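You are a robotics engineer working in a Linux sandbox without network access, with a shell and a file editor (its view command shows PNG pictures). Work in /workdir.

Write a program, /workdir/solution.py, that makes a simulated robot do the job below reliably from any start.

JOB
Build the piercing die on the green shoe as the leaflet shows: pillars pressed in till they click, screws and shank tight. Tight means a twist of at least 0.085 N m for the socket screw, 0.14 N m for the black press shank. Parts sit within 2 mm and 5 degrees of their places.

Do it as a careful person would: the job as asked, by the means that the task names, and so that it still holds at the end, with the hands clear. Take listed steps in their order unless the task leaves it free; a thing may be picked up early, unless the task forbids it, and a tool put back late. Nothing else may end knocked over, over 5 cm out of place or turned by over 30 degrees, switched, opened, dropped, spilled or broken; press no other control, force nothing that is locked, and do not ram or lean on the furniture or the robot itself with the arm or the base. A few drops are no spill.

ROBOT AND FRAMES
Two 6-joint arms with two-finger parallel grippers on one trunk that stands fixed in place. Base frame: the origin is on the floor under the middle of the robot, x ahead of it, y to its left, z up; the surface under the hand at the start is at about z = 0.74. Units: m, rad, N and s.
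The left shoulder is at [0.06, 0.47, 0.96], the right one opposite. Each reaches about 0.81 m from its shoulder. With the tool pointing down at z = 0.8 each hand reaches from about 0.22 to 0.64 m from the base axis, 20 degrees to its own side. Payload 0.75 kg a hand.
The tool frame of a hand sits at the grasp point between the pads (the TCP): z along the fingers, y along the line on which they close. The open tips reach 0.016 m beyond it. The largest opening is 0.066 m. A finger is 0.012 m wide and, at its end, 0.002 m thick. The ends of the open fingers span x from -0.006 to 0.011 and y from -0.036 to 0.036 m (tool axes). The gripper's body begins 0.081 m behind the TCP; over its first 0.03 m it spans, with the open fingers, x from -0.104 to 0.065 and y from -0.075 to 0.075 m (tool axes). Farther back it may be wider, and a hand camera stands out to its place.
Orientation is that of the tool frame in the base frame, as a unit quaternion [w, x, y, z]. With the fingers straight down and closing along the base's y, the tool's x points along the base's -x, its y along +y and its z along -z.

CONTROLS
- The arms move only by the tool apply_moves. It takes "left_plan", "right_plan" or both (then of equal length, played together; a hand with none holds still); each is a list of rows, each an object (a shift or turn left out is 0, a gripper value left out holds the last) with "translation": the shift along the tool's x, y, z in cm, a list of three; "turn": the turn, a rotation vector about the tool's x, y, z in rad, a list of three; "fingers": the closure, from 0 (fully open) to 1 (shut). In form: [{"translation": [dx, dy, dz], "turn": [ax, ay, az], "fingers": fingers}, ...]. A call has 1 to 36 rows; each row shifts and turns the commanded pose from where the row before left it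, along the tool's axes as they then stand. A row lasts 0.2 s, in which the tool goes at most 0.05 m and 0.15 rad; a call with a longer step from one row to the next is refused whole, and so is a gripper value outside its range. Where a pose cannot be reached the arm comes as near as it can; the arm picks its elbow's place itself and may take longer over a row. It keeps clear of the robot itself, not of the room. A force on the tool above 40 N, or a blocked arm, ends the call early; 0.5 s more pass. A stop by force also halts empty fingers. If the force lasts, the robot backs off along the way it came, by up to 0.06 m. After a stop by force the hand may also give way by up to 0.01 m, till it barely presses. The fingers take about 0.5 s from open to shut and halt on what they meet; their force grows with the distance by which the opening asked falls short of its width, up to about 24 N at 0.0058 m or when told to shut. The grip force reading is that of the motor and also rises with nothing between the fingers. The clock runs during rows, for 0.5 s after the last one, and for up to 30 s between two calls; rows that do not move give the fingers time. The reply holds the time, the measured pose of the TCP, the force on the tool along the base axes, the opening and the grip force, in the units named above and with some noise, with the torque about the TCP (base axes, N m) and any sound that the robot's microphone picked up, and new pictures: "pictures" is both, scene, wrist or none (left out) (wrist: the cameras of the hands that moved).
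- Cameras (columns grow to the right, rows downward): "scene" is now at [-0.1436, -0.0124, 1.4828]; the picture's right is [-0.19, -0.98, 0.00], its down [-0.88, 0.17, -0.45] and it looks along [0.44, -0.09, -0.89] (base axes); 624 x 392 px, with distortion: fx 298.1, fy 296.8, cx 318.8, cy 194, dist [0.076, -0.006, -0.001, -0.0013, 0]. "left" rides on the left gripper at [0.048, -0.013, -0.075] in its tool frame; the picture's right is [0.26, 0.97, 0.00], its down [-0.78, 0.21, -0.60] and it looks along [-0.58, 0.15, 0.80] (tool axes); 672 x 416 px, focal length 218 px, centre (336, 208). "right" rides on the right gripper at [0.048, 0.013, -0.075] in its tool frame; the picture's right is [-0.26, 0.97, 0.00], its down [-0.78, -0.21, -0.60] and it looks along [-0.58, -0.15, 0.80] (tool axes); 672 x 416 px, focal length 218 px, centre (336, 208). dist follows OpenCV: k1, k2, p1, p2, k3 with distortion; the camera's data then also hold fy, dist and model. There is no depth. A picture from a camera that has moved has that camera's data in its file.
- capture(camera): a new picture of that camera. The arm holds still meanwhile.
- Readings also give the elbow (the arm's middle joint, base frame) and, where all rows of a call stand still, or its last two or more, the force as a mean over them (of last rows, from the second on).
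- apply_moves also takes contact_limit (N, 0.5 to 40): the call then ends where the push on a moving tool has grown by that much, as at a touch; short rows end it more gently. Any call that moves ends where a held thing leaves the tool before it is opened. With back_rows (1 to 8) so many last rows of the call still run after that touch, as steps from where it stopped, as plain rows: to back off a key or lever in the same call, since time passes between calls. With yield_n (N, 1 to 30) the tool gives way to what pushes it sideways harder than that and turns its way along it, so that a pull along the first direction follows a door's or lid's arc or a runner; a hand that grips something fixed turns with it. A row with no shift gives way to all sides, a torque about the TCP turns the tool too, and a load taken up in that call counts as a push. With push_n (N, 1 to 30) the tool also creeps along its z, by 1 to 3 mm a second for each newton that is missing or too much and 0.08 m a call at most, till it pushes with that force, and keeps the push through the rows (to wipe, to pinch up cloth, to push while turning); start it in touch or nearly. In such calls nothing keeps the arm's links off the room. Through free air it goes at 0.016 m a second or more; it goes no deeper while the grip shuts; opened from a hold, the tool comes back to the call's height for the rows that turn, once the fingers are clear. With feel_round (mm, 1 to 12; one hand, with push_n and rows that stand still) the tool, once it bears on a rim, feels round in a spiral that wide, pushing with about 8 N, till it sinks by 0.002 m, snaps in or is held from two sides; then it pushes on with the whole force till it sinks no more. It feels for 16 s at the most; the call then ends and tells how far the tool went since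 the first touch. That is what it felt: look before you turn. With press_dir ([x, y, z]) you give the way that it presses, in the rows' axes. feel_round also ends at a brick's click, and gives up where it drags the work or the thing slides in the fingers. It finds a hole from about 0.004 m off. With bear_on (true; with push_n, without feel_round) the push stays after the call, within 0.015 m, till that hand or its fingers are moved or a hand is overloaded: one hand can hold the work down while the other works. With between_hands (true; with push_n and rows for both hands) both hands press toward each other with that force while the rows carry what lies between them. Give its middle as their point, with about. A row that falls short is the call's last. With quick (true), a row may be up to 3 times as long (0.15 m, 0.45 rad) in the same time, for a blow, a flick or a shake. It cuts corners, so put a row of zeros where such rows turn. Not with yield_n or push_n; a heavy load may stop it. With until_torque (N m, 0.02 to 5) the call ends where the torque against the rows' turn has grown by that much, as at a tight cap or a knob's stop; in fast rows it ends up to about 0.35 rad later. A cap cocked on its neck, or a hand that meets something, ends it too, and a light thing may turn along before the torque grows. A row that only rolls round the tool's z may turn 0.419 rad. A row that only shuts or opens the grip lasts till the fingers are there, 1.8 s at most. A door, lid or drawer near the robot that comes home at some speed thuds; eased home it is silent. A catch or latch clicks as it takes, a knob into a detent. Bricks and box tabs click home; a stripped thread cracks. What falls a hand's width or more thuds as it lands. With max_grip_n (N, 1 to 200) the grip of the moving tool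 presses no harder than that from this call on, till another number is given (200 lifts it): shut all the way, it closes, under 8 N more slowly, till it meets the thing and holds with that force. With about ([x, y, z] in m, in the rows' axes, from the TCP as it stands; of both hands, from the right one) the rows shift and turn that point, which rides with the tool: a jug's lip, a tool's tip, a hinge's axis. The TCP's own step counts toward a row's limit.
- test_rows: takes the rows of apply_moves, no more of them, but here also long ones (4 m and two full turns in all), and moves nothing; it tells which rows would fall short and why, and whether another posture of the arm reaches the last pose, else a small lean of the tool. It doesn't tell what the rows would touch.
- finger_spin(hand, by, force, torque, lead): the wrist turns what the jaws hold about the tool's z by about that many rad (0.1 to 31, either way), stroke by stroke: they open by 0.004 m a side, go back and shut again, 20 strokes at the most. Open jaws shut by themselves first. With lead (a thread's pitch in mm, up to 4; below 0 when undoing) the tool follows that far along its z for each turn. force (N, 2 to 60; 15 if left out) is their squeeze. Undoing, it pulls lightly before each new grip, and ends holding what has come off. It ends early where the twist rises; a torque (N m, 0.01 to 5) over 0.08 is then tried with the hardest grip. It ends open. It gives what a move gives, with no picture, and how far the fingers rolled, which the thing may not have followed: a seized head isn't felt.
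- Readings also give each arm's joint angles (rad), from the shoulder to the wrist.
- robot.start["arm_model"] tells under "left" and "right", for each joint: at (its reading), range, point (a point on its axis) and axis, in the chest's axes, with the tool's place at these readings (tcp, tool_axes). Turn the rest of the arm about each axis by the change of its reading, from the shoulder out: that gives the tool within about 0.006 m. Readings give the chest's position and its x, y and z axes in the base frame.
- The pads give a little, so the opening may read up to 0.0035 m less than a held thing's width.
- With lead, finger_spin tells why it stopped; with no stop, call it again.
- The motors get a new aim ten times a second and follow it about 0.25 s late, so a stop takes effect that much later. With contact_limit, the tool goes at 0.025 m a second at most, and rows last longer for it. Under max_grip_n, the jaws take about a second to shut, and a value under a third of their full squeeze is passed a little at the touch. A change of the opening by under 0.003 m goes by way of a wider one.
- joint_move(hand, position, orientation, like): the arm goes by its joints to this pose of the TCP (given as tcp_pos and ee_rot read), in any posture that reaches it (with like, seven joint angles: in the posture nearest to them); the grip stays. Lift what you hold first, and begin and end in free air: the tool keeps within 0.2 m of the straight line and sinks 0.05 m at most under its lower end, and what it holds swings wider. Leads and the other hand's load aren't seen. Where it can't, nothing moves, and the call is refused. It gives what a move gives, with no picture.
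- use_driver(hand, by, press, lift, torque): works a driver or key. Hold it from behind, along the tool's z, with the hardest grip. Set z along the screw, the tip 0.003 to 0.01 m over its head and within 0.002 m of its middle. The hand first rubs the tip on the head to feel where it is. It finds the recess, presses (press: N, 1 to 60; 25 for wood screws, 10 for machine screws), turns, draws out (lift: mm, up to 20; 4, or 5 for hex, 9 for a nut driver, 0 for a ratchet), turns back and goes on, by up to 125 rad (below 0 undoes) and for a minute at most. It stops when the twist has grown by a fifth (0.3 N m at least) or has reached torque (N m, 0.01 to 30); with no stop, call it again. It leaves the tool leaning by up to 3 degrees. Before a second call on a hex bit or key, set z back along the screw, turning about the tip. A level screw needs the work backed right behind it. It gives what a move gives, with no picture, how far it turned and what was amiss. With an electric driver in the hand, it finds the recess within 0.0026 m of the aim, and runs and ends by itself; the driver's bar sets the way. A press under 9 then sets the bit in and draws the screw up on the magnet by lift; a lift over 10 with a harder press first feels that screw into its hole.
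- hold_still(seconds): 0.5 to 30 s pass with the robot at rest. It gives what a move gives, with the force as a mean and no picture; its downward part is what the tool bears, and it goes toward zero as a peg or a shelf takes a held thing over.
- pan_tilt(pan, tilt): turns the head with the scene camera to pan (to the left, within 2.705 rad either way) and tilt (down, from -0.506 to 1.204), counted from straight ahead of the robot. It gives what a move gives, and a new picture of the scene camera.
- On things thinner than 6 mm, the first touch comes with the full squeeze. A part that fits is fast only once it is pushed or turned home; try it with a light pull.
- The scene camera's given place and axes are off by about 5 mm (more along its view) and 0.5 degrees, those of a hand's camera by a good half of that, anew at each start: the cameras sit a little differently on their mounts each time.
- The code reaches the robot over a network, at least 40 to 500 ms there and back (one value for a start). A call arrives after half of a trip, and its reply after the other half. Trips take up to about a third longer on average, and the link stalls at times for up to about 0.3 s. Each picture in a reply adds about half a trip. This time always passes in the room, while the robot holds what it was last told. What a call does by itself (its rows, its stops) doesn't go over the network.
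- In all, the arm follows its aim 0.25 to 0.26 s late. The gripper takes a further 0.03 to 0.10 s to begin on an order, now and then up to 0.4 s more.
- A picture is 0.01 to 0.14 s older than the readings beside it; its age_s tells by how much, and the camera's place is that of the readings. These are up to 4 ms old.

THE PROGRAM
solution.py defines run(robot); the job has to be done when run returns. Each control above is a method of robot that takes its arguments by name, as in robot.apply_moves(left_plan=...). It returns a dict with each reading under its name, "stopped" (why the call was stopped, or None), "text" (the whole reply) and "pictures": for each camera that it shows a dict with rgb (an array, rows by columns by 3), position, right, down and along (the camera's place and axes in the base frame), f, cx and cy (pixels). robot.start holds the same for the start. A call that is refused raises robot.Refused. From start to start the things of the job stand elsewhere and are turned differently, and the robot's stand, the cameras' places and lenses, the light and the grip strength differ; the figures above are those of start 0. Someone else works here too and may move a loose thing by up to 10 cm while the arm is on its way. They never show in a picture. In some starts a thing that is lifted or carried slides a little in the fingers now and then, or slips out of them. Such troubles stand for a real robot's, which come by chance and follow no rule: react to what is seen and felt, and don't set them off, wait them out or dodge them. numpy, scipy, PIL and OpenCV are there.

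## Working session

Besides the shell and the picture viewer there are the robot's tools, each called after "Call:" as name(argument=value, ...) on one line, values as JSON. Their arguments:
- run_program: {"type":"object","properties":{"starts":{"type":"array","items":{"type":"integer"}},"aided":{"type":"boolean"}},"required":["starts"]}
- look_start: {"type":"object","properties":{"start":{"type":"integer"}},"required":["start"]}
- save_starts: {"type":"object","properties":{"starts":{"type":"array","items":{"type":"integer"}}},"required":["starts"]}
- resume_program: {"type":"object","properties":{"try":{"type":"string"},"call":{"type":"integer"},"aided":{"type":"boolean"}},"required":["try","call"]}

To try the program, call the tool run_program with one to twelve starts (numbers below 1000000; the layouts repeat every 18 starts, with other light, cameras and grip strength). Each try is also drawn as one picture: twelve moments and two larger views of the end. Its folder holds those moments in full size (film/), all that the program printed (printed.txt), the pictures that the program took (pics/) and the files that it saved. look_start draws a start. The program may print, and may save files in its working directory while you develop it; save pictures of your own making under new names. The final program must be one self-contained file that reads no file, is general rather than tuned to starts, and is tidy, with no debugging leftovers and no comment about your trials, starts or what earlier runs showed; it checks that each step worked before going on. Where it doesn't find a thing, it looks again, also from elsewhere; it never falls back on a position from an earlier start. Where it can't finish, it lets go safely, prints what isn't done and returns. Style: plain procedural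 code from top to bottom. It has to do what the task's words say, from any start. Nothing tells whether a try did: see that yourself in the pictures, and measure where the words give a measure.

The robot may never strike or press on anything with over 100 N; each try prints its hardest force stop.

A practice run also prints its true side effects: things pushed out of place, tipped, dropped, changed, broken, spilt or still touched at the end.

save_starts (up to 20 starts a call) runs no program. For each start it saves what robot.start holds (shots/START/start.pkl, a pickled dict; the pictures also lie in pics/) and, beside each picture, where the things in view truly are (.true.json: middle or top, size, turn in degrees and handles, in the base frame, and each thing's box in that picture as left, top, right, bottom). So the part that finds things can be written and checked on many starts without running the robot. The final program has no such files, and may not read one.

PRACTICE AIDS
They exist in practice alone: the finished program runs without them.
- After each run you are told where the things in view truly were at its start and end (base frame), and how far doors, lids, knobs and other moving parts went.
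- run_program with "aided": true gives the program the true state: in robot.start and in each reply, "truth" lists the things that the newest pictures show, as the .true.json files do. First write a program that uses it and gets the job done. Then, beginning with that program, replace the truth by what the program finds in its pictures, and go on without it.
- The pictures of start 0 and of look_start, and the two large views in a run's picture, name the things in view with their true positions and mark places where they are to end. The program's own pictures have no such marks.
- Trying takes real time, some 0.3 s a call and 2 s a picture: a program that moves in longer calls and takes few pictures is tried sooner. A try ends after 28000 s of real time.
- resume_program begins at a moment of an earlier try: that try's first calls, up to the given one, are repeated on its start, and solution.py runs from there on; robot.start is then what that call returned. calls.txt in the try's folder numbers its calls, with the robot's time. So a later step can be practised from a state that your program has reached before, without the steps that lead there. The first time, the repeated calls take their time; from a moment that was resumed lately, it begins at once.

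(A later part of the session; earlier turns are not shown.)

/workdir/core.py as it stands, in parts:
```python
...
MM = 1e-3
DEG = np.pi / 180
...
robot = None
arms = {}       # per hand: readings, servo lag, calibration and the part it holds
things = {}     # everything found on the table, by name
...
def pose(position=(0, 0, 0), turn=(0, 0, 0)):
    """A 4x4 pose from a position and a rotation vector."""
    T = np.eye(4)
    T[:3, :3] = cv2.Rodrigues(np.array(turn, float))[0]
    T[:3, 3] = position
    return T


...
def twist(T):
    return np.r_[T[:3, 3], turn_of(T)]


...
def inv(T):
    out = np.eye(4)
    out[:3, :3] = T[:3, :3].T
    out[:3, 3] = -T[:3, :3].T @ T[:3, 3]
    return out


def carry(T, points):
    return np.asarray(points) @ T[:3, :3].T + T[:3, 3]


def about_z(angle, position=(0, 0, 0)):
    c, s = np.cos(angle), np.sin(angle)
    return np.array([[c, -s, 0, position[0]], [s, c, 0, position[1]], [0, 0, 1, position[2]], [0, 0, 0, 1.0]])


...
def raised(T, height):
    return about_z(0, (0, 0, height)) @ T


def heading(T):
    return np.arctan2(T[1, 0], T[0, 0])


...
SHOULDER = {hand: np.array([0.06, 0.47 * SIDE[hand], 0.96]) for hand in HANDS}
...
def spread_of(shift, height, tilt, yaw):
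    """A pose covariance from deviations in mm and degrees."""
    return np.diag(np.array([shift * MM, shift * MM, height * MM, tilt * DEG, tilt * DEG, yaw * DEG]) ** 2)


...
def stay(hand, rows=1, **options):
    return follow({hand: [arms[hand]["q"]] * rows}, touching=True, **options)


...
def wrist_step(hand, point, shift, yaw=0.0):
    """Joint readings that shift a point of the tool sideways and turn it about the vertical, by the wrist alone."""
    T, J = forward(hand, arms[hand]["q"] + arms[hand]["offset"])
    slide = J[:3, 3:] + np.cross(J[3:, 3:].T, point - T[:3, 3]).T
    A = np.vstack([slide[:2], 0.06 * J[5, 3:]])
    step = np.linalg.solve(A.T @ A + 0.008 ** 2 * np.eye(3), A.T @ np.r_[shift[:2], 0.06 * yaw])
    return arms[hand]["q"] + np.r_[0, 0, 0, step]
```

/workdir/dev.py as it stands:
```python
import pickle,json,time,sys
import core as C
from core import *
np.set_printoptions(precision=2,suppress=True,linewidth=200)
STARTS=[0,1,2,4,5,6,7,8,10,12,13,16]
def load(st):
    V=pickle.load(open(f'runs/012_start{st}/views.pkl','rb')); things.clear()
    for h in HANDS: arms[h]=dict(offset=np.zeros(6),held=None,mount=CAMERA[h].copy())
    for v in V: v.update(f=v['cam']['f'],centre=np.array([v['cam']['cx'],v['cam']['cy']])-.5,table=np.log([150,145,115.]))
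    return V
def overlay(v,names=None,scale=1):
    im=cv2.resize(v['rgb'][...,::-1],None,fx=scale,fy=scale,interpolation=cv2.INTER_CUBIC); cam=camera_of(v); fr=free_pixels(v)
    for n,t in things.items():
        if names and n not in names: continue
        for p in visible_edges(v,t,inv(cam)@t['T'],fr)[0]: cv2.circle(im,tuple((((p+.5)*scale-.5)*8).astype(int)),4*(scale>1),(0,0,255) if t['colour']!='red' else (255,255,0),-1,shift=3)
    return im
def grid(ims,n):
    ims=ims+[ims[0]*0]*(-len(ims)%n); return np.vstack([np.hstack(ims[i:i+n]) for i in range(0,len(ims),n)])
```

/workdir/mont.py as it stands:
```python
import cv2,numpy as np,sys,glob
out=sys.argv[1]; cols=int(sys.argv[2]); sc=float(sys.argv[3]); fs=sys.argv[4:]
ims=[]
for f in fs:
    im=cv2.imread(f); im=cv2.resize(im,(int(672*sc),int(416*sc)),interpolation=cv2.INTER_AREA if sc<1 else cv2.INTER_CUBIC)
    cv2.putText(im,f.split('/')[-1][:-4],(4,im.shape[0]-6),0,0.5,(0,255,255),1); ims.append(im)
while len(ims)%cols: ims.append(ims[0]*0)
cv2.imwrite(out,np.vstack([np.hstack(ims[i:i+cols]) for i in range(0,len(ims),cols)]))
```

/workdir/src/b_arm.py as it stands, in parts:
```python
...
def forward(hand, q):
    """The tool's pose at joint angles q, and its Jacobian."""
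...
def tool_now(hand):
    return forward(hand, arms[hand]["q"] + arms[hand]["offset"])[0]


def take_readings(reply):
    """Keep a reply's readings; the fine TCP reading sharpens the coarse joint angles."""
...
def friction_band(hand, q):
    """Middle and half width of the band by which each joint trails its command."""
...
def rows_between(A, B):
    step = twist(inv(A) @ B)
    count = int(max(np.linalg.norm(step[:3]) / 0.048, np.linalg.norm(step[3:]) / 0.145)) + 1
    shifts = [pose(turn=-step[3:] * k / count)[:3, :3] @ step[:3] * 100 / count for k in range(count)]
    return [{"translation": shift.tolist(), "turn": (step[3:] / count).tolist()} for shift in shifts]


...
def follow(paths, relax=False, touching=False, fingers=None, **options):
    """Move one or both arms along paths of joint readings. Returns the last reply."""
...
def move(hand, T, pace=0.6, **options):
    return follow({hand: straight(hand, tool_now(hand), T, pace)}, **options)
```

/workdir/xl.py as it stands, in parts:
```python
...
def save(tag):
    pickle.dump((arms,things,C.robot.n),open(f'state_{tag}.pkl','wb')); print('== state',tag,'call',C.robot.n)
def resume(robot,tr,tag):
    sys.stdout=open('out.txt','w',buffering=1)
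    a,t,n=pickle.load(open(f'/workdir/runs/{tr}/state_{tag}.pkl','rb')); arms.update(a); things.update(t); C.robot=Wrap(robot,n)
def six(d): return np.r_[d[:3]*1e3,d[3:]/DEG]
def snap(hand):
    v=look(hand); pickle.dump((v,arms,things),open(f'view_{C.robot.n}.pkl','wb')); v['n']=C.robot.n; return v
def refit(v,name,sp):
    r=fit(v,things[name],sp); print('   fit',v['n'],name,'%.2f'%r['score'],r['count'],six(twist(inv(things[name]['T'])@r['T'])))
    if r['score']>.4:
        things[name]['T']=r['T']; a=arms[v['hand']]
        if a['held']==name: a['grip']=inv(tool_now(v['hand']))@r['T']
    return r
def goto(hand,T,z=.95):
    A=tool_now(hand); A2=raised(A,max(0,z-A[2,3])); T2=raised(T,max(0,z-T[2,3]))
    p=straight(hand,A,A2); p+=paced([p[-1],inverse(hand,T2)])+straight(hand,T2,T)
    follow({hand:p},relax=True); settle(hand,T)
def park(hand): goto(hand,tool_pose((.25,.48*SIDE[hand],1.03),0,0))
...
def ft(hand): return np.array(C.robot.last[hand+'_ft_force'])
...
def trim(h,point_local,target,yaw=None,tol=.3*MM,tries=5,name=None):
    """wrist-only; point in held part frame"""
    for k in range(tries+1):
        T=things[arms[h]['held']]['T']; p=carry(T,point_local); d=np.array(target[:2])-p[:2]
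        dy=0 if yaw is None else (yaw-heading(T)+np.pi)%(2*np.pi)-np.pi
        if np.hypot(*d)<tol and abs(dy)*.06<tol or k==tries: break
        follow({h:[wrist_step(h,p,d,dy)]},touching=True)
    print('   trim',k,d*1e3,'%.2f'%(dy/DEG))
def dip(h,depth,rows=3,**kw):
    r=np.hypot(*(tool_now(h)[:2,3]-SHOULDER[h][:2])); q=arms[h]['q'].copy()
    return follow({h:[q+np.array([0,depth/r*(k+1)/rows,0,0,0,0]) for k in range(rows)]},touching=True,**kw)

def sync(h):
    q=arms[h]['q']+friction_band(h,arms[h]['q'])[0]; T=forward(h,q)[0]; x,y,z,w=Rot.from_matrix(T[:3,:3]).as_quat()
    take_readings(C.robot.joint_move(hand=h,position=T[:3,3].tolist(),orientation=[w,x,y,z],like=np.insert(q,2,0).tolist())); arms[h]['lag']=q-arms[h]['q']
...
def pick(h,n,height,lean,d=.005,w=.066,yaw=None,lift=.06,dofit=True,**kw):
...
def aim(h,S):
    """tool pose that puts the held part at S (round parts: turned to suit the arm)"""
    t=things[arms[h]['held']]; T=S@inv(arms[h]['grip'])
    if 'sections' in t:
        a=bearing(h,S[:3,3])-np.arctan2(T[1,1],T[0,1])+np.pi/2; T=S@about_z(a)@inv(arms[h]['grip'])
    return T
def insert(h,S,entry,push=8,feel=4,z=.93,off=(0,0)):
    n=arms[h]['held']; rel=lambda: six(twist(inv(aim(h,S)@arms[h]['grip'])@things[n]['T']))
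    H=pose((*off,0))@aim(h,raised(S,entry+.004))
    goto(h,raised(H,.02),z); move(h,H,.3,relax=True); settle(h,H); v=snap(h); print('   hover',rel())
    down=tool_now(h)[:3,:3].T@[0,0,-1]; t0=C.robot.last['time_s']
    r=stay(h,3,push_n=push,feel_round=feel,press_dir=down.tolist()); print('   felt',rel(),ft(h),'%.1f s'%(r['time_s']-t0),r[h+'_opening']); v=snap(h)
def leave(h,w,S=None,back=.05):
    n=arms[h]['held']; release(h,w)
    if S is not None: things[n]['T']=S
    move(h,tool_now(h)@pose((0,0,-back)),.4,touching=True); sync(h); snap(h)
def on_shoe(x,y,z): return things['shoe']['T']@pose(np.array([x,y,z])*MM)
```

View /workdir/v/a.png

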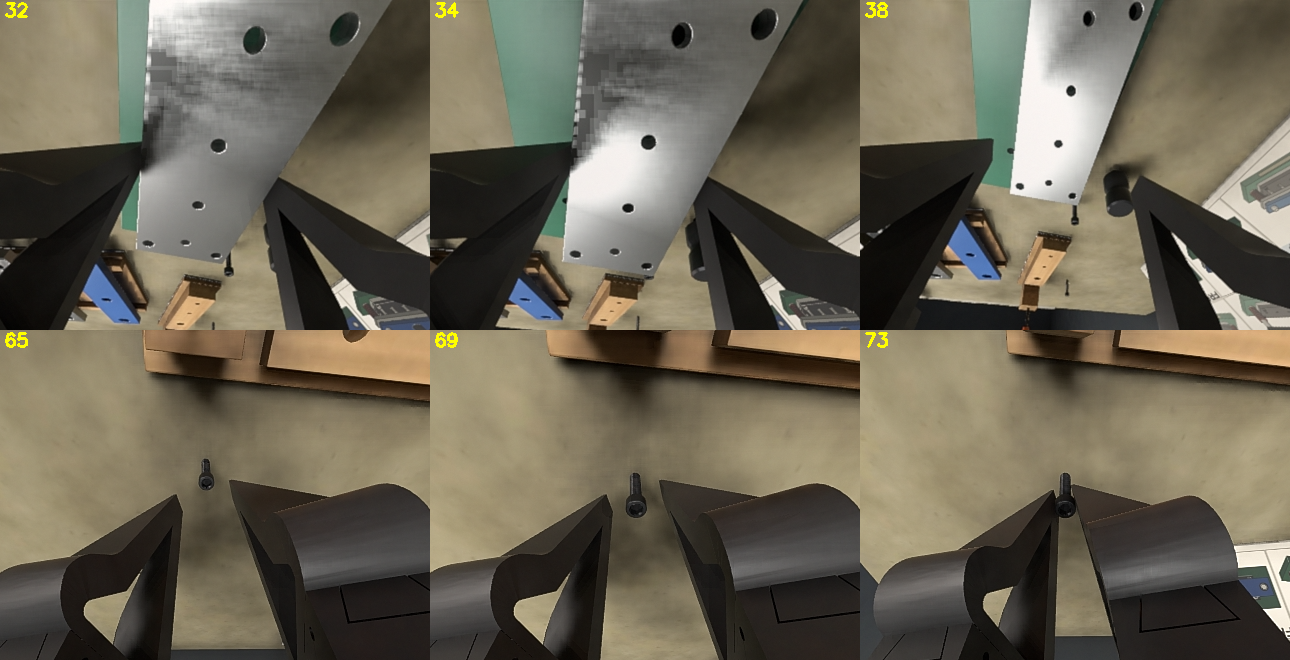

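```bash
cd /workdir && cat >> xl.py <<'E'
def press_q(h,q,depth):
    r=np.hypot(*(tool_now(h)[:2,3]-SHOULDER[h][:2])); return q+np.array([0,depth/r,0,0,0,0])
def wiggle(h,point,target,yaw,R,Y,depth,turns=3):
    T=things[arms[h]['held']]['T']; p=carry(T,point); d=target[:2]-p[:2]; dy=0 if yaw is None else (yaw-heading(T)+np.pi)%(2*np.pi)-np.pi
    N=6*turns; path=[]
    for k in range(1,N+3):
        s=min(k/N,1) if k<=N else 0; a=k*np.pi/3
        path.append(press_q(h,wrist_step(h,p,d+R*s*np.array([np.cos(a),np.sin(a)]),dy+Y*min(1,2*s)*np.sin(k*.77)),depth))
    return follow({h:path},touching=True)
def insert2(h,S,entry,z=.93,off=(0,0),home=True,travel=True,need=.003,extra=.002):
    n=arms[h]['held']; t=things[n]; rnd='sections' in t
    rel=lambda: six(twist(inv(aim(h,S)@arms[h]['grip'])@t['T'])); height=lambda: t['T'][2,3]-S[2,3]
    A=pose((*off,0))@S; yaw=None if rnd else heading(S)
    for attempt,o in enumerate([(0,0),(0,0),(1.5,0),(-1.5,0),(0,1.5),(0,-1.5)]):
        B=pose((o[0]*MM,o[1]*MM,0))@A; H=aim(h,raised(B,entry+.003))
        if travel and not attempt: goto(h,raised(H,.025),z)
        else: move(h,raised(H,.012),.3,touching=True)
        move(h,H,.3); print('   hover',rel())
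        out=B[:2,3]-SHOULDER[h][:2]; out/=np.linalg.norm(out); gap=max(0,height()-entry)
        slope=(SHOULDER[h][2]-t['T'][2,3])/np.linalg.norm(B[:2,3]-SHOULDER[h][:2])
        trim(h,(0,0,0),B[:2,3]+slope*gap*out,yaw,.5*MM,2)
        dip(h,gap+.006); print('   dip',rel(),ft(h))
        if height()>entry-need:
            wiggle(h,(0,0,0),B[:3,3],yaw,.0025,0 if rnd else .5*DEG,.004); print('   wig',rel(),ft(h))
        if height()<entry-need: break
    else: return False
    if not home: return True
    for k in range(4):
        T=tool_now(h); move(h,raised(T,-height()-extra),.25,touching=True); print('   home',rel(),ft(h))
        if height()<.0012: break
        wiggle(h,(0,0,0),t['T'][:3,3],None,.001,0 if rnd else .5*DEG,.005,1); print('   wig',rel(),ft(h))
    v=snap(h); refit(v,n,spread_of(1.5,1.5,2,1 if not rnd else .01)); print('   seen',rel())
    return True
def spin(h,lead,torque,calls=3):
    for k in range(calls):
        r=C.robot.finger_spin(hand=h,by=31,lead=lead,torque=torque); take_readings(r); print('   spin',r['time_s'],tool_now(h)[:3,3]*1e3,r[h+'_opening'])
        C.robot.capture(camera=h)
        if r['stopped']: break
    arms[h]['held']=None; arms[h]['lag']=friction_band(h,arms[h]['q'])[0]
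    move(h,raised(tool_now(h),.05),.4,touching=True); sync(h); snap(h)
E
cat > solution.py <<'E'
import sys; sys.path.insert(0,'/workdir')
from xl import *
def run(robot):
    resume(robot,'016_start7','b'); h='left'; things['stripper']['mass']=.5
    S=on_shoe(0,0,20)
    for k,off in enumerate([(2,0),(-2,0),(0,2),(0,-2)]):
        print('off',off); insert2(h,S,.024,z=.85,off=np.array(off)*MM,home=False,travel=not k)
    print('real'); insert2(h,S,.024,travel=False); leave(h,.066,S); save('die')
    pick(h,'stripper',.0075,10); S=on_shoe(0,0,31); insert2(h,S,.013,z=.87); leave(h,.066,S); park(h); save('stripper')
    h='right'
    n='screw 0'; pick(h,n,.031,5,w=.026); S=on_shoe(57,-21,20); insert2(h,S,.021); save('screw0')
    spin(h,1.0,.12); save('spun0')
E
```

```text
(no output)
```

Call:
resume_program(try="016_start7", call=23)

```text
start 7: the program ran to its end; ended at 395 s after 176 calls; force stops 0; side effects: pd screw0 is still touched; picture: runs/018_start7/film.png
truly, at the start (base frame, m): bright die plate middle [0.286, 0.296, 0.765], turned -94.0 degrees; black stripper plate middle [0.385, 0.289, 0.765], turned -94.0 degrees; red die spring middle [0.215, 0.253, 0.763], turned 137.0 degrees; red die spring middle [0.282, 0.091, 0.763], turned -173.0 degrees; piercing punch middle [0.5, 0.286, 0.777], turned -97.0 degrees; piercing punch middle [0.496, 0.25, 0.777], turned -97.0 degrees; piercing punch middle [0.492, 0.214, 0.777], turned -97.0 degrees; piercing punch middle [0.488, 0.178, 0.777], turned -97.0 degrees; grey punch plate middle [0.246, -0.229, 0.765], turned -75.0 degrees; blue pressure plate middle [0.333, -0.205, 0.765], turned -75.0 degrees; guide pillar middle [0.512, 0.385, 0.819], turned -97.0 degrees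; socket screw middle [0.515, -0.337, 0.757], turned -26.0 degrees; guide pillar middle [0.506, 0.33, 0.819], turned -97.0 degrees; socket screw middle [0.455, -0.078, 0.757], turned -104.0 degrees; black press shank middle [0.483, -0.025, 0.765], turned 31.0 degrees; green die shoe middle [0.399, 0.05, 0.762], turned -90.0 degrees
truly, at the end (base frame, m): bright die plate middle [0.456, 0.049, 0.762], turned -62.0 degrees; black stripper plate middle [0.504, 0.077, 0.755], turned -81.0 degrees; red die spring middle [0.215, 0.253, 0.763], turned 137.0 degrees; red die spring middle [0.282, 0.091, 0.763], turned -173.0 degrees; piercing punch middle [0.5, 0.286, 0.777], turned -97.0 degrees; piercing punch middle [0.496, 0.25, 0.777], turned -97.0 degrees; piercing punch middle [0.492, 0.214, 0.777], turned -97.0 degrees; piercing punch middle [0.488, 0.178, 0.777], turned -97.0 degrees; grey punch plate middle [0.246, -0.229, 0.765], turned -75.0 degrees; blue pressure plate middle [0.333, -0.205, 0.765], turned -75.0 degrees; guide pillar middle [0.512, 0.385, 0.819], turned -97.0 degrees; socket screw middle [0.37, -0.013, 0.778], turned -150.0 degrees; guide pillar middle [0.506, 0.33, 0.819], turned -97.0 degrees; socket screw middle [0.455, -0.078, 0.757], turned -104.0 degrees; black press shank middle [0.483, -0.026, 0.765], turned 32.0 degrees; green die shoe middle [0.391, 0.044, 0.762], turned -90.0 degrees
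```

```bash
cd /workdir; cat runs/018*/out.txt
```

```text
off (2, 0)
   hover [ 0.93  1.59 27.51 -0.05 -0.14 -0.02]
   trim 1 [0.13 0.48] -0.31
   dip [ 0.37  1.64 22.03 -0.07  0.02  0.33] [-5.1  5.5  1.8]
   wig [-0.28  0.54 19.95 -0.18  0.46  0.33] [-1.6  2.4  1.9]
off (-2, 0)
   hover [ 2.16 -2.2  27.73  0.   -0.15  0.17]
   trim 1 [0.2  0.21] 0.02
   dip [-0.62 -2.4  22.08 -0.13  0.64  0.33] [-8.3  8.8  3.3]
   wig [ 0.35 -1.83 20.19 -0.06  0.42  0.55] [-6.8  7.9 -2.7]
off (0, 2)
   hover [-0.08 -0.89 26.24  0.01 -0.06  0.04]
   trim 1 [0.33 0.35] -0.28
   dip [-0.62  0.48 22.4   0.3   0.13  0.32] [-3.8  2.3  4.3]
   wig [ 0.02  0.4  22.4   0.36  0.05  0.28] [-0.7  0.2  1.4]
   hover [-0.4   0.29 26.72 -0.04 -0.09 -0.28]
   trim 2 [ 0.68 -0.99] -0.23
   dip [-2.28  0.1  22.23 -0.36  0.34  0.15] [ 2.8 -2.2  7.3]
   wig [-2.44  0.24 22.   -0.51  0.2   0.36] [ 7.2 -6.8  7.6]
   hover [-2.39  0.35 25.54 -0.12 -0.11  0.09]
   trim 2 [ 0.95 -0.65] -0.01
   dip [-2.52  1.02 22.57  0.08  0.06  0.33] [-3.5  6.9  5. ]
   wig [ 0.31  1.8  22.65  0.32 -0.54  0.27] [-5.3  6.6 -0.1]
   hover [-2.8  -3.89 23.56 -0.37  0.38 -0.1 ]
   trim 2 [0.08 0.39] -0.14
   dip [-2.39 -2.45 20.6   0.21  0.25 -0.35] [-2.8  2.6  2.1]
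off (0, -2)
   hover [ 2.71  0.12 26.72 -0.    0.    0.07]
   trim 0 [ 0.38 -0.02] -0.07
   dip [ 2.26 -0.27 22.41 -0.13  0.05  0.08] [ 2.3 -2.2  4.6]
   wig [ 2.92  0.44 22.52 -0.03 -0.13  0.36] [-8.1  6.9  0.4]
   hover [ 2.76 -0.29 27.92  0.05 -0.18  0.03]
   trim 2 [1.04 0.04] -0.14
   dip [ 1.63 -0.83 22.69  0.23  0.26  0.22] [-8.2  8.  -0.4]
   wig [ 4.03  0.32 22.59  0.58 -0.2   0.1 ] [-5.3  4.6 -0.7]
   hover [ 2.27  0.15 25.52 -0.13 -0.01  0.1 ]
   trim 2 [ 0.67 -0.2 ] 0.09
   dip [ 2.63  1.26 22.23  0.06 -0.12  0.03] [ 3.4 -2.2  7. ]
   wig [ 2.72  1.25 22.22 -0.01 -0.09  0.3 ] [ 1.7 -1.4  5.3]
   hover [ 3.12 -3.36 27.8  -0.21 -0.09  0.07]
   trim 1 [-0.28  0.05] -0.27
   dip [ 1.97 -1.3  22.41  0.37  0.18  0.25] [-7.4  8.   2.8]
   wig [ 2.59  0.29 22.59  0.46 -0.12  0.49] [-3.2  5.   0.8]
   hover [ 1.82 -0.53 26.6  -0.24  0.14 -0.24]
   trim 2 [0.5  0.09] 0.02
   dip [ 1.4   0.64 22.53 -0.13  0.22  0.3 ] [-6.4  5.4  2.4]
   wig [ 2.61  0.94 22.32 -0.03 -0.08  0.29] [ 2.4 -3.1  2.8]
   hover [ 5.69  0.93 27.11  0.18 -0.23 -0.07]
   trim 2 [-0.92  0.19] -0.06
   dip [ 4.16  0.91 22.63  0.11  0.12 -0.09] [ 6.5 -6.   7.6]
   wig [ 4.97  0.34 22.61 -0.07  0.11  0.27] [-5.1  5.9 -0.3]
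real
   hover [ 2.29 -1.29 29.82 -0.02 -0.26  0.07]
   trim 1 [0.29 0.17] -0.21
   dip [ 0.22  0.54 22.62  0.5   0.11  0.31] [-10.6  12.6   3.5]
   wig [ 1.44 -0.09 22.69  0.42  0.03  0.  ] [-8.4  8.3  0. ]
   hover [ 0.74 -0.49 26.48  0.31 -0.03 -0.03]
   trim 2 [-1.28  0.59] -0.16
   dip [ 0.9   1.39 22.53  0.72 -0.08  0.18] [ 6.4 -5.6  8.5]
   wig [ 2.77  1.09 22.42  0.78 -0.25  0.2 ] [ 5.2 -6.1  3.7]
   hover [ 1.91  1.65 27.84  0.22 -0.29 -0.03]
   trim 1 [0.47 0.13] -0.12
   dip [-0.05  1.27 22.54 -0.12  0.37  0.34] [-13.   13.    0.5]
   wig [ 2.72  2.25 22.54  0.23  0.01  0.15] [-4.1  3.3  0.3]
   hover [-0.91 -3.72 25.16 -0.14  0.25 -0.11]
   trim 2 [ 0.5  -0.52] -0.28
   dip [-0.92 -1.09 22.33  0.4   0.16  0.27] [-2.1  2.1  5.8]
   wig [ 1.4  -1.04 22.51  0.61 -0.05  0.17] [-9.2 10.9  0.2]
   hover [ 0.14 -1.77 26.15  0.11 -0.12 -0.14]
   trim 2 [ 0.16 -0.95] -0.34
   dip [-1.32  0.74 22.67  0.73  0.3   0.29] [-5.3  4.6  3.3]
   wig [-0.31  0.89 22.53  0.68 -0.01  0.22] [-0.2 -0.2  2.8]
   hover [-0.31 -1.88 24.83 -0.39  0.47 -0.08]
   trim 2 [-0.11  0.24] 0.09
   dip [ 1.92  0.43 22.54  0.24 -0.28  0.07] [ 7.5 -7.4  9.5]
   wig [ 3.22  1.14 22.46  0.45 -0.52  0.34] [-0.9  0.1  5.1]
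== state die call 127
   fit 130 stripper 0.86 266 [-0.12  0.01 -0.96 -0.04  0.07  0.02]
   at grasp [-0.05  0.8   0.09 -0.28 -0.11  0.25]
   grip stripper 0.0557 32.2
   lift [-0.16  0.51 -0.38] [ -0.8   0.7 -14.4]
   fit 138 stripper 0.83 302 [ 0.42  0.44 -0.3   0.11 -0.3  -0.19]
   hover [ 1.66  0.67 22.08 -0.02 -0.36 -0.09]
   trim 1 [-0.09  0.4 ] -0.21
   dip [ 3.29  2.59 22.07  0.3  -0.96  0.09] [-10.2  10.2  14.4]
   wig [ 2.62  1.96 22.25  0.07 -0.77  0.28] [-2.8  2.6  5.4]
   hover [ 2.34  1.84 22.24  0.7  -0.89  0.18]
   trim 0 [-0.09  0.08] -0.18
   dip [ 3.81  2.7  22.06  0.98 -1.02  0.07] [-11.3  14.5  16.1]
   wig [ 3.42  1.83 22.04  0.6  -0.62 -0.03] [-1.3  1.4  8.9]
   hover [ 1.26  4.48 22.15  0.76 -0.74 -0.16]
   trim 2 [-1.33 -0.54] 0.11
   dip [ 2.42  5.1  21.95  0.3  -1.01 -0.04] [-9.1 12.6 18.5]
   wig [ 1.84  4.33 21.9  -0.23 -0.99  0.21] [-0.4  4.2  9.6]
   hover [ 2.12  0.15 21.76  0.58 -0.32 -0.03]
   trim 0 [ 0.02 -0.02] 0.04
   dip [ 3.88  1.15 21.55  0.73 -0.75 -0.07] [-13.4  15.1  19.3]
   wig [ 3.64  0.83 21.55  0.57 -0.38  0.08] [ 1.8 -1.4 10.3]
   hover [-0.54 -0.1  21.51  0.17 -0.59 -0.1 ]
   trim 2 [ 0.61 -0.23] -0.13
   dip [ 1.02  1.33 21.4   0.38 -0.99  0.17] [-6.4  8.5 22.6]
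   wig [ 0.76  1.16 21.43  0.4  -0.77  0.25] [ 2.3 -1.3 13.9]
   hover [ 3.55  0.38 21.31  0.41 -0.48 -0.28]
   trim 2 [0.17 0.55] 0.01
   dip [ 5.2   2.12 21.02  0.68 -0.8   0.06] [-14.   16.7  21.5]
   wig [ 5.38  2.53 20.94  0.64 -0.48  0.19] [ 2.3 -1.9 13.4]
== state stripper call 174
   fit 178 screw 0 0.90 55 [ 2.71  0.34 -0.   -0.02  0.   -0.  ]
   at grasp [-0.58 -0.31 -0.67 -0.02 -0.   -0.15]
   grip screw 0 0.0085 33.8
   lift [-0.26  0.68 -0.9 ] [-0.2  0.9 -7.6]
   fit 184 screw 0 0.86 37 [1.12 0.78 0.48 1.26 0.31 0.01]
   hover [-1.92 -1.4  21.02 -0.21  0.29  0.06]
   trim 2 [-0.14  0.35] 0.00
   dip [-2.52 -1.07 14.41 -0.15  0.45  0.16] [ -8.9 -13.8   1.8]
   home [-1.3  -0.49 -0.18 -0.07  0.25  0.21] [1.1 3.  7. ]
   fit 194 screw 0 0.80 13 [-0.06 -0.24 -0.08  0.33 -0.19  0.  ]
   seen [-1.32 -0.72 -0.37  0.28  0.02  0.22]
== state screw0 call 194
   # 195 finger_spin the arm has no room for the strokes ['fingers rolled: 2.67', 'strokes: 5', 'stopped: the arm has no room for the strokes']
   spin 390.8 [377.68  -5.5  801.17] 0.0092
   # 196 capture None ['taken']
== state spun0 call 199
```

```bash
cd /workdir && tail -8 runs/018_start7/calls.txt; ls runs/018_start7/pics | tail -8 | tr '\n' ' '; python mont.py v/a.png 2 1 runs/018_start7/pics/194_right.png runs/018_start7/pics/196_right.png runs/018_start7/pics/199_right.png runs/018_start7/pics/127_left.png
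```

```text
192 362.9 s apply_moves
193 364.5 s apply_moves
194 365.3 s apply_moves
195 390.8 s finger_spin
196 390.9 s capture
197 393.0 s apply_moves
198 393.9 s joint_move
199 394.7 s apply_moves
222_right.json 222_right.png 232_right.json 232_right.png 235_right.json 235_right.png 238_right.json 238_right.png [ WARN:0@0.015] global loadsave.cpp:275 findDecoder imread_('runs/018_start7/pics/194_right.png'): can't open/read file: check file path/integrity
Traceback (most recent call last):
  File "/workdir/mont.py", line 5, in <module>
    im=cv2.imread(f); im=cv2.resize(im,(int(672*sc),int(416*sc)),interpolation=cv2.INTER_AREA if sc<1 else cv2.INTER_CUBIC)
                         ~~~~~~~~~~^^^^^^^^^^^^^^^^^^^^^^^^^^^^^^^^^^^^^^^^^^^^^^^^^^^^^^^^^^^^^^^^^^^^^^^^^^^^^^^^^^^^^^^^
cv2.error: OpenCV(4.12.0) /io/opencv/modules/imgproc/src/resize.cpp:4208: error: (-215:Assertion failed) !ssize.empty() in function 'resize'
```

View /workdir/v/a.png

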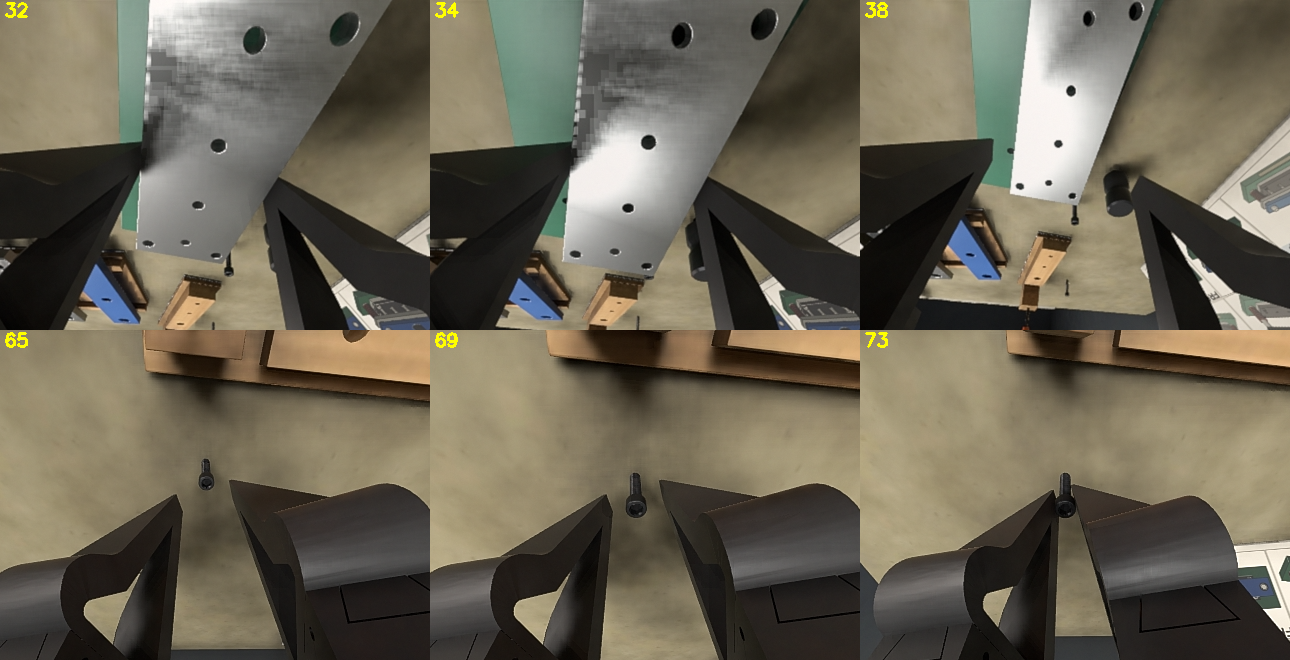

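```bash
cd /workdir && rm v/a.png; P=runs/018_start7/pics; ls $P | grep png | tr '\n' ' '; python mont.py v/a.png 2 1 $P/232_right.png $P/235_right.png $P/238_right.png runs/018_start7/film/$(ls runs/018_start7/film | tail -1)
```

```text
032_left.png 158_left.png 161_left.png 166_left.png 168_left.png 170_left.png 209_left.png 215_right.png 217_right.png 219_right.png 222_right.png 232_right.png 235_right.png 238_right.png 
```

View /workdir/v/a.png

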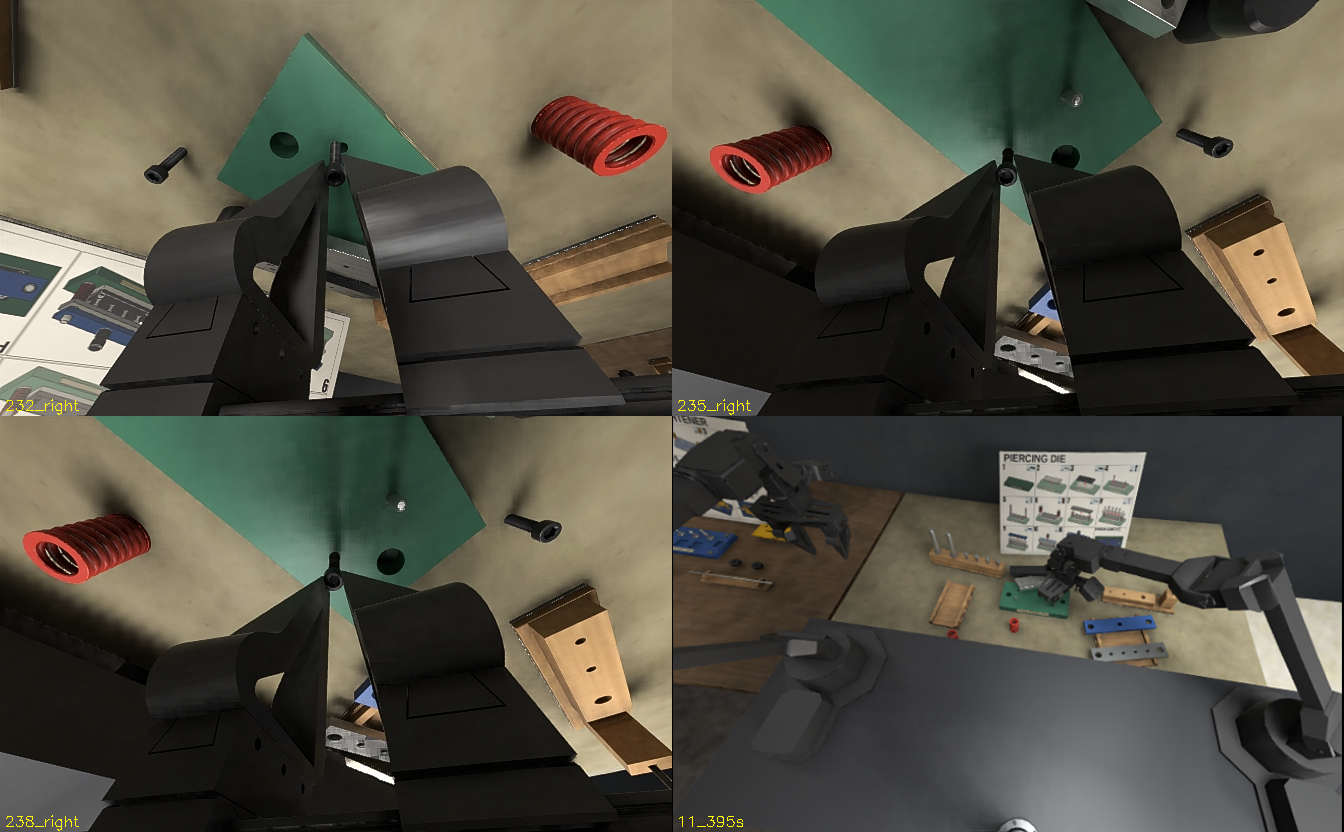

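```bash
cd /workdir && cat >> xl.py <<'E'
def raw(h,cmds,**kw):
    a=arms[h]; P=[forward(h,q)[0] for q in [a['q']+a['lag']]+list(cmds)]
    r=C.robot.apply_moves(**{h+'_plan':[row for A,B in zip(P,P[1:]) for row in rows_between(A,B)]},**kw); take_readings(r); a['lag']=cmds[-1]-a['q']; return r
E
cat > solution.py <<'E'
import sys; sys.path.insert(0,'/workdir')
from xl import *
def run(robot):
    resume(robot,'016_start7','b'); h='left'; n='die plate'; t=things[n]; a=arms[h]
    S=on_shoe(0,0,20); rel=lambda: six(twist(inv(S)@t['T']))
    def touch(d,yaw,first=False,tr=2):
        B=S@about_z(yaw*DEG,(*np.array(d)*MM,0)); H=aim(h,raised(B,.0255))
        if not first: move(h,raised(tool_now(h),.036-rel()[2]*MM),.3,touching=True)
        move(h,raised(H,.012)); move(h,H,.3); out=B[:2,3]-SHOULDER[h][:2]; out/=np.linalg.norm(out); gap=max(0,rel()[2]*MM-.0225)
        trim(h,(0,0,0),B[:2,3]+.31*gap*out,heading(B),.5*MM,tr); dip(h,gap+.005); print(d,yaw,'touch',rel(),ft(h))
    touch((5,0),0,True)
    c0=a['q']+a['lag']; q0=a['q'].copy()
    for j,amps in ((5,(10,-10,20,-20,40,-40,0)),(4,(8,-8,16,-16,0)),(3,(10,-10,25,-25,0)),(0,(5,-5,10,-10,0))):
        for amp in amps:
            c=c0.copy(); c[j]+=amp*1e-3; r=raw(h,[c,c]); print(j,amp,np.round((a['q']-q0)*1e3).astype(int),rel()[[0,1,2,5]],ft(h),r[h+'_wrist_torque'])
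    for d,yaw in [((1.5,1.5),.3),((-1.5,0),-1.),((0,-2),-.35)]:
        touch(d,yaw,tr=1)
        down=tool_now(h)[:3,:3].T@[0,0,-1]; t0=C.robot.last['time_s']
        r=stay(h,3,push_n=3,feel_round=3,press_dir=down.tolist()); print('   felt',rel(),ft(h),'%.1f s'%(r['time_s']-t0))
        move(h,raised(tool_now(h),.045-rel()[2]*MM),.2,touching=True); sync(h); print('   up',rel())
        move(h,aim(h,raised(S@pose((-.06,-.05,0)),.05))); v=snap(h); refit(v,n,spread_of(1,1,1,1)); refit(v,'shoe',spread_of(2,.3,.1,.5)); S=on_shoe(0,0,20)
E
```

```text
(no output)
```

Call:
resume_program(try="016_start7", call=23)

```text
start 7: the program ran to its end; ended at 147 s after 57 calls; force stops 2, the hardest at 40 N; side effects: pd die is still touched; picture: runs/019_start7/film.png
truly, at the start (base frame, m): bright die plate middle [0.286, 0.296, 0.765], turned -94.0 degrees; black stripper plate middle [0.385, 0.289, 0.765], turned -94.0 degrees; red die spring middle [0.215, 0.253, 0.763], turned 137.0 degrees; red die spring middle [0.282, 0.091, 0.763], turned -173.0 degrees; piercing punch middle [0.5, 0.286, 0.777], turned -97.0 degrees; piercing punch middle [0.496, 0.25, 0.777], turned -97.0 degrees; piercing punch middle [0.492, 0.214, 0.777], turned -97.0 degrees; piercing punch middle [0.488, 0.178, 0.777], turned -97.0 degrees; grey punch plate middle [0.246, -0.229, 0.765], turned -75.0 degrees; blue pressure plate middle [0.333, -0.205, 0.765], turned -75.0 degrees; guide pillar middle [0.512, 0.385, 0.819], turned -97.0 degrees; socket screw middle [0.515, -0.337, 0.757], turned -26.0 degrees; guide pillar middle [0.506, 0.33, 0.819], turned -97.0 degrees; socket screw middle [0.455, -0.078, 0.757], turned -104.0 degrees; black press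 shank middle [0.483, -0.025, 0.765], turned 31.0 degrees; green die shoe middle [0.399, 0.05, 0.762], turned -90.0 degrees
truly, at the end (base frame, m): bright die plate middle [0.353, 0.113, 0.816], turned -91.0 degrees; black stripper plate middle [0.385, 0.289, 0.765], turned -94.0 degrees; red die spring middle [0.215, 0.253, 0.763], turned 137.0 degrees; red die spring middle [0.282, 0.091, 0.763], turned -173.0 degrees; piercing punch middle [0.5, 0.286, 0.777], turned -97.0 degrees; piercing punch middle [0.496, 0.25, 0.777], turned -97.0 degrees; grey punch plate middle [0.246, -0.229, 0.765], turned -75.0 degrees; blue pressure plate middle [0.333, -0.205, 0.765], turned -75.0 degrees; guide pillar middle [0.512, 0.385, 0.819], turned -97.0 degrees; socket screw middle [0.515, -0.337, 0.757], turned -26.0 degrees; guide pillar middle [0.506, 0.33, 0.819], turned -97.0 degrees; socket screw middle [0.455, -0.078, 0.757], turned -104.0 degrees; black press shank middle [0.483, -0.025, 0.765], turned 31.0 degrees; green die shoe middle [0.403, 0.05, 0.762], turned -91.0 degrees; plate rest middle [0.335, 0.292, 0.75], turned -94.0 degrees; drilled block middle [0.5, 0.286, 0.76], turned -97.0 degrees
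```

```bash
cd /workdir; cat runs/019*/out.txt
```

```text
   trim 2 [ 0.44 -0.59] 0.00
(5, 0) 0 touch [ 5.16  0.32 22.54 -0.33 -0.28  0.22] [-2.4  1.7  4.1]
5 10 [ 0  0  0  0  0 -1] [ 5.16  0.43 22.54  0.17] [ 0.2 -0.2  5.6] [0.4, 0.25, -0.13]
5 -10 [-1  0  0  2  0 -3] [ 5.27  0.4  22.53  0.16] [-5.   4.6  4.5] [0.13, -0.08, 0.17]
5 20 [0 0 0 0 0 6] [ 5.37  0.4  22.54  0.56] [-6.8  7.1  7.1] [0.14, -0.07, -0.21]
5 -20 [-1  0  0  3 -2 -5] [ 5.42  0.8  22.52  0.11] [-0.6  0.9  6.3] [0.37, 0.31, 0.21]
5 40 [-1  1 -1  3 -1 25] [ 5.4   0.68 22.53  1.8 ] [-4.6  5.6  3.3] [-0.04, -0.01, -0.18]
5 -40 [ -2   2  -2   5  -2 -28] [ 5.7   1.13 22.22 -1.1 ] [ 0.7 -1.1  5.8] [0.44, 0.29, 0.21]
5 0 [ -1   2  -1   2  -3 -26] [ 5.7   1.09 22.14 -1.11] [ 0.8 -0.5  5.1] [-0.08, 0.12, -0.27]
4 8 [ -1   1  -1   2  -3 -19] [ 5.71  1.06 22.23 -0.72] [ 3.7 -3.7  4.3] [0.05, -0.09, -0.24]
4 -8 [ -1   2  -2   2  -3 -15] [ 5.81  1.25 22.24 -0.48] [-3.1  3.2  6.4] [0.39, 0.34, -0.15]
4 16 [ -1   2  -2   2   0 -12] [ 5.48  0.93 22.23 -0.33] [0.2 0.1 2.1] [-0.46, -0.34, -0.02]
4 -16 [ -1   2  -2   2 -11  -7] [ 6.88  2.6  22.35  0.04] [-2.4  3.7  6.4] [0.41, 0.33, -0.06]
4 0 [ -1   1   0   2 -13  -7] [ 6.9   2.61 22.35  0.05] [ 4.8 -4.7  6.4] [-0.04, -0.16, -0.2]
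3 10 [-3  2 -1  9 -9 -5] [ 6.79  1.96 22.4   0.4 ] [-3.3  4.4  1.5] [-0.24, -0.45, -0.03]
3 -10 [-1  2 -2  0 -8 -1] [ 6.51  2.08 22.36  0.24] [-1.8  0.6  2.5] [-0.27, -0.04, 0.1]
3 25 [-5  2 -2 19 -3 -5] [ 6.75  0.53 22.43  0.71] [-7.3  9.3  0.9] [-0.27, -0.37, 0.0]
3 -25 [ 2  3 -4 -9 -3 -1] [ 6.06  1.69 22.12 -0.18] [-10.2   6.5   1.9] [-0.49, -0.2, 0.09]
3 0 [ 0  3 -5 -5 -3 -7] [ 5.89  2.05 22.18 -0.3 ] [ 2.3 -3.7  3.7] [0.46, 0.17, -0.18]
0 5 [ 0  3 -5 -5 -3 -7] [ 5.89  2.05 22.19 -0.3 ] [ 3.8 -3.3  6.5] [0.39, 0.28, -0.22]
0 -5 [-1  3 -5 -2 -3 -7] [ 5.91  2.1  22.18 -0.17] [-2.6  1.   2.2] [-0.05, -0.25, -0.17]
0 10 [-1  3 -4 -2 -3 -7] [ 5.91  2.   22.27 -0.18] [-2.6  5.6  1.7] [-0.34, -0.29, -0.02]
0 -10 [-3  4 -5  3 -3 -5] [ 5.75  2.5  22.03  0.22] [-4.7  2.5  2.9] [0.09, -0.16, -0.03]
0 0 [-3  4 -5  3 -3 -5] [ 5.75  2.51 22.13  0.22] [1.3 0.4 4.2] [-0.04, 0.11, -0.01]
   trim 1 [ 0.59 -0.3 ] 0.04
(1.5, 1.5) 0.3 touch [ 2.21  1.9  22.42  0.18 -0.25  0.31] [-2.3  4.1  2.9]
   # 56 apply_moves stopped in row 3 (left hand): it sank and bears again, or is held from two sides; the commanded pose is now the measured one ['the left tool went since the first touch: [-0.0039, 0.001, -0.005]']
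   felt [ 1.06 -2.17 17.3   0.25  0.29  0.86] [ 4.2 -3.8  1.9] 13.6 s
   # 57 apply_moves stopped in row 8 (left hand): the force on the tool passed its limit at 40 N (the readings are from after the stop); the commanded pose is now the measured one []
   up [-1.14 -4.83 19.7  -0.59  1.25  1.61]
   # 59 apply_moves stopped in row 11 (left hand): the force on the tool passed its limit at 40 N (the readings are from after the stop); the commanded pose is now the measured one []
   fit 60 die plate 0.80 295 [-0.28  0.02 -0.38  1.02  3.27  0.19]
   fit 60 shoe 0.17 172 [ 0.5  -2.74 -0.03 -0.   -0.01  0.15]
   trim 1 [-0.73 -0.43] 0.13
(-1.5, 0) -1.0 touch [-0.49  2.51 27.36  0.15 -0.48 -1.45] [-21.4  23.5  -2.3]
   # 66 apply_moves stopped in row 3 (left hand): it sank and bears again, or is held from two sides; the commanded pose is now the measured one ['the left tool went since the first touch: [0.0019, -0.0018, -0.0023]']
   felt [ 1.33  4.93 25.13  1.22 -1.33 -1.53] [ 6.1 -6.  -0.5] 9.9 s
   up [ 1.29  4.16 32.32  0.7  -0.42 -1.13]
   fit 70 die plate 0.71 295 [-0.9   0.   -2.42 -0.02  7.81 -0.83]
   fit 70 shoe 0.91 137 [-0.07  4.03  0.11  0.    0.04 -1.01]
   trim 1 [-1.09  0.26] -0.38
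(0, -2) -0.35 touch [ 0.58 -1.04 20.48 -0.08 -0.2   0.17] [ 3.9 -4.7 -0.2]
   # 76 apply_moves stopped in row 3 (left hand): it sank and bears again, or is held from two sides; the commanded pose is now the measured one ['the left tool went since the first touch: [0.0008, 0.0004, -0.0136]']
   felt [ 0.75 -0.16  5.54  0.17 -1.11 -0.91] [-3.5  3.2 -2.5] 7.4 s
   up [ 0.23  2.09 53.46  0.79 -1.37 -0.92]
   fit 80 die plate 0.80 302 [-1.03 -0.26  0.54 -0.8   3.59  0.47]
   fit 80 shoe 0.94 84 [-0.1  -0.06 -0.   -0.    0.01  0.02]
```

```bash
cd /workdir && cat > band.py <<'E'
from dev import *
import glob
np.set_printoptions(precision=1,suppress=True,linewidth=200)
R=[]
for p in sys.argv[1:]:
  for run in glob.glob(p):
    f=open(run+'/cmd.pkl','rb'); last={}
    try:
        while 1:
            d=pickle.load(f); l=last.get(d['hand'])
            if l is not None and l['n']==d['n']-1: R.append((d,l))
            last[d['hand']]=d
    except EOFError: pass
for held in sorted({str(d['held'])[:5] for d,l in R}):
    print(held)
    for j in range(6):
        out=[]
        for s in (1,-1):
            for lo,hi in ((2.5,12),(12,3000)):
                x=[(d['cmd']-d['q'])[j]*1e3 for d,l in R if str(d['held'])[:5]==held and lo<s*(d['q']-l['q'])[j]*1e3<hi and d['ft'][2]<0 and s*(d['cmd']-l['cmd'])[j]>0]
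                out.append('%+5.1f±%3.1f(%2d)'%(np.median(x),1.48*np.median(abs(x-np.median(x))),len(x)) if x else ' '*13)
        print(' J',j,*out)
E
python band.py 'runs/01[6-9]*'
```

```text
None
 J 0  -0.6±0.0( 1)  +0.4±1.8( 2)                +2.4±1.5( 4)
 J 1               -19.3±0.5( 2)               -16.7±9.3( 4)
 J 2  -5.8±0.2( 3)  -4.3±3.0( 3)  -2.8±1.1( 2)              
 J 3  +0.7±0.6( 3)  +5.5±0.4( 4)  +2.8±4.6( 2)  -2.2±0.0( 1)
 J 4  -6.0±0.0( 1)  +2.8±12.8( 2)  +0.6±1.7( 2)  -3.2±0.3( 4)
 J 5  -2.7±2.5( 2)  -0.3±0.0( 1)  +2.8±0.7( 2)  -5.7±5.2( 4)
die p
 J 0  +1.4±0.7( 5)  +2.8±1.0( 4)  -1.5±0.1( 5)  -2.3±1.1( 4)
 J 1 -11.2±0.0( 1) -16.1±3.5(18)               -69.0±2.2(12)
 J 2  -4.1±4.0( 7)  -2.6±3.9( 7) -19.3±1.5( 2) -17.9±5.7( 8)
 J 3  +4.6±4.1(13)  +6.6±6.1( 5)  +1.9±4.2( 7)  -0.4±5.8( 3)
 J 4  -4.7±5.3( 2)  +1.6±3.1(11)  -6.2±2.2( 9)  -4.6±3.1(17)
 J 5  +3.0±5.6( 6)  +3.7±4.2( 7)  -0.4±2.4( 7)  +1.5±5.9( 9)
strip
 J 0  +1.4±0.9( 2)  -1.8±0.5( 2)  -3.9±2.6( 3)              
 J 1               -38.1±1.4( 3) -58.9±0.8( 2) -51.7±9.5( 4)
 J 2  -4.0±2.8( 3) -10.2±1.8( 2) -30.7±0.0( 1) -12.9±3.3( 4)
 J 3  +2.6±1.2( 2)                -0.1±3.5( 2)  +2.8±2.1( 6)
 J 4  +9.6±0.0( 1)  +3.1±3.9( 7)                -3.4±0.0( 1)
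 J 5  +1.2±5.1( 3)  +0.3±3.6( 5)  -1.3±1.9( 2)              
```

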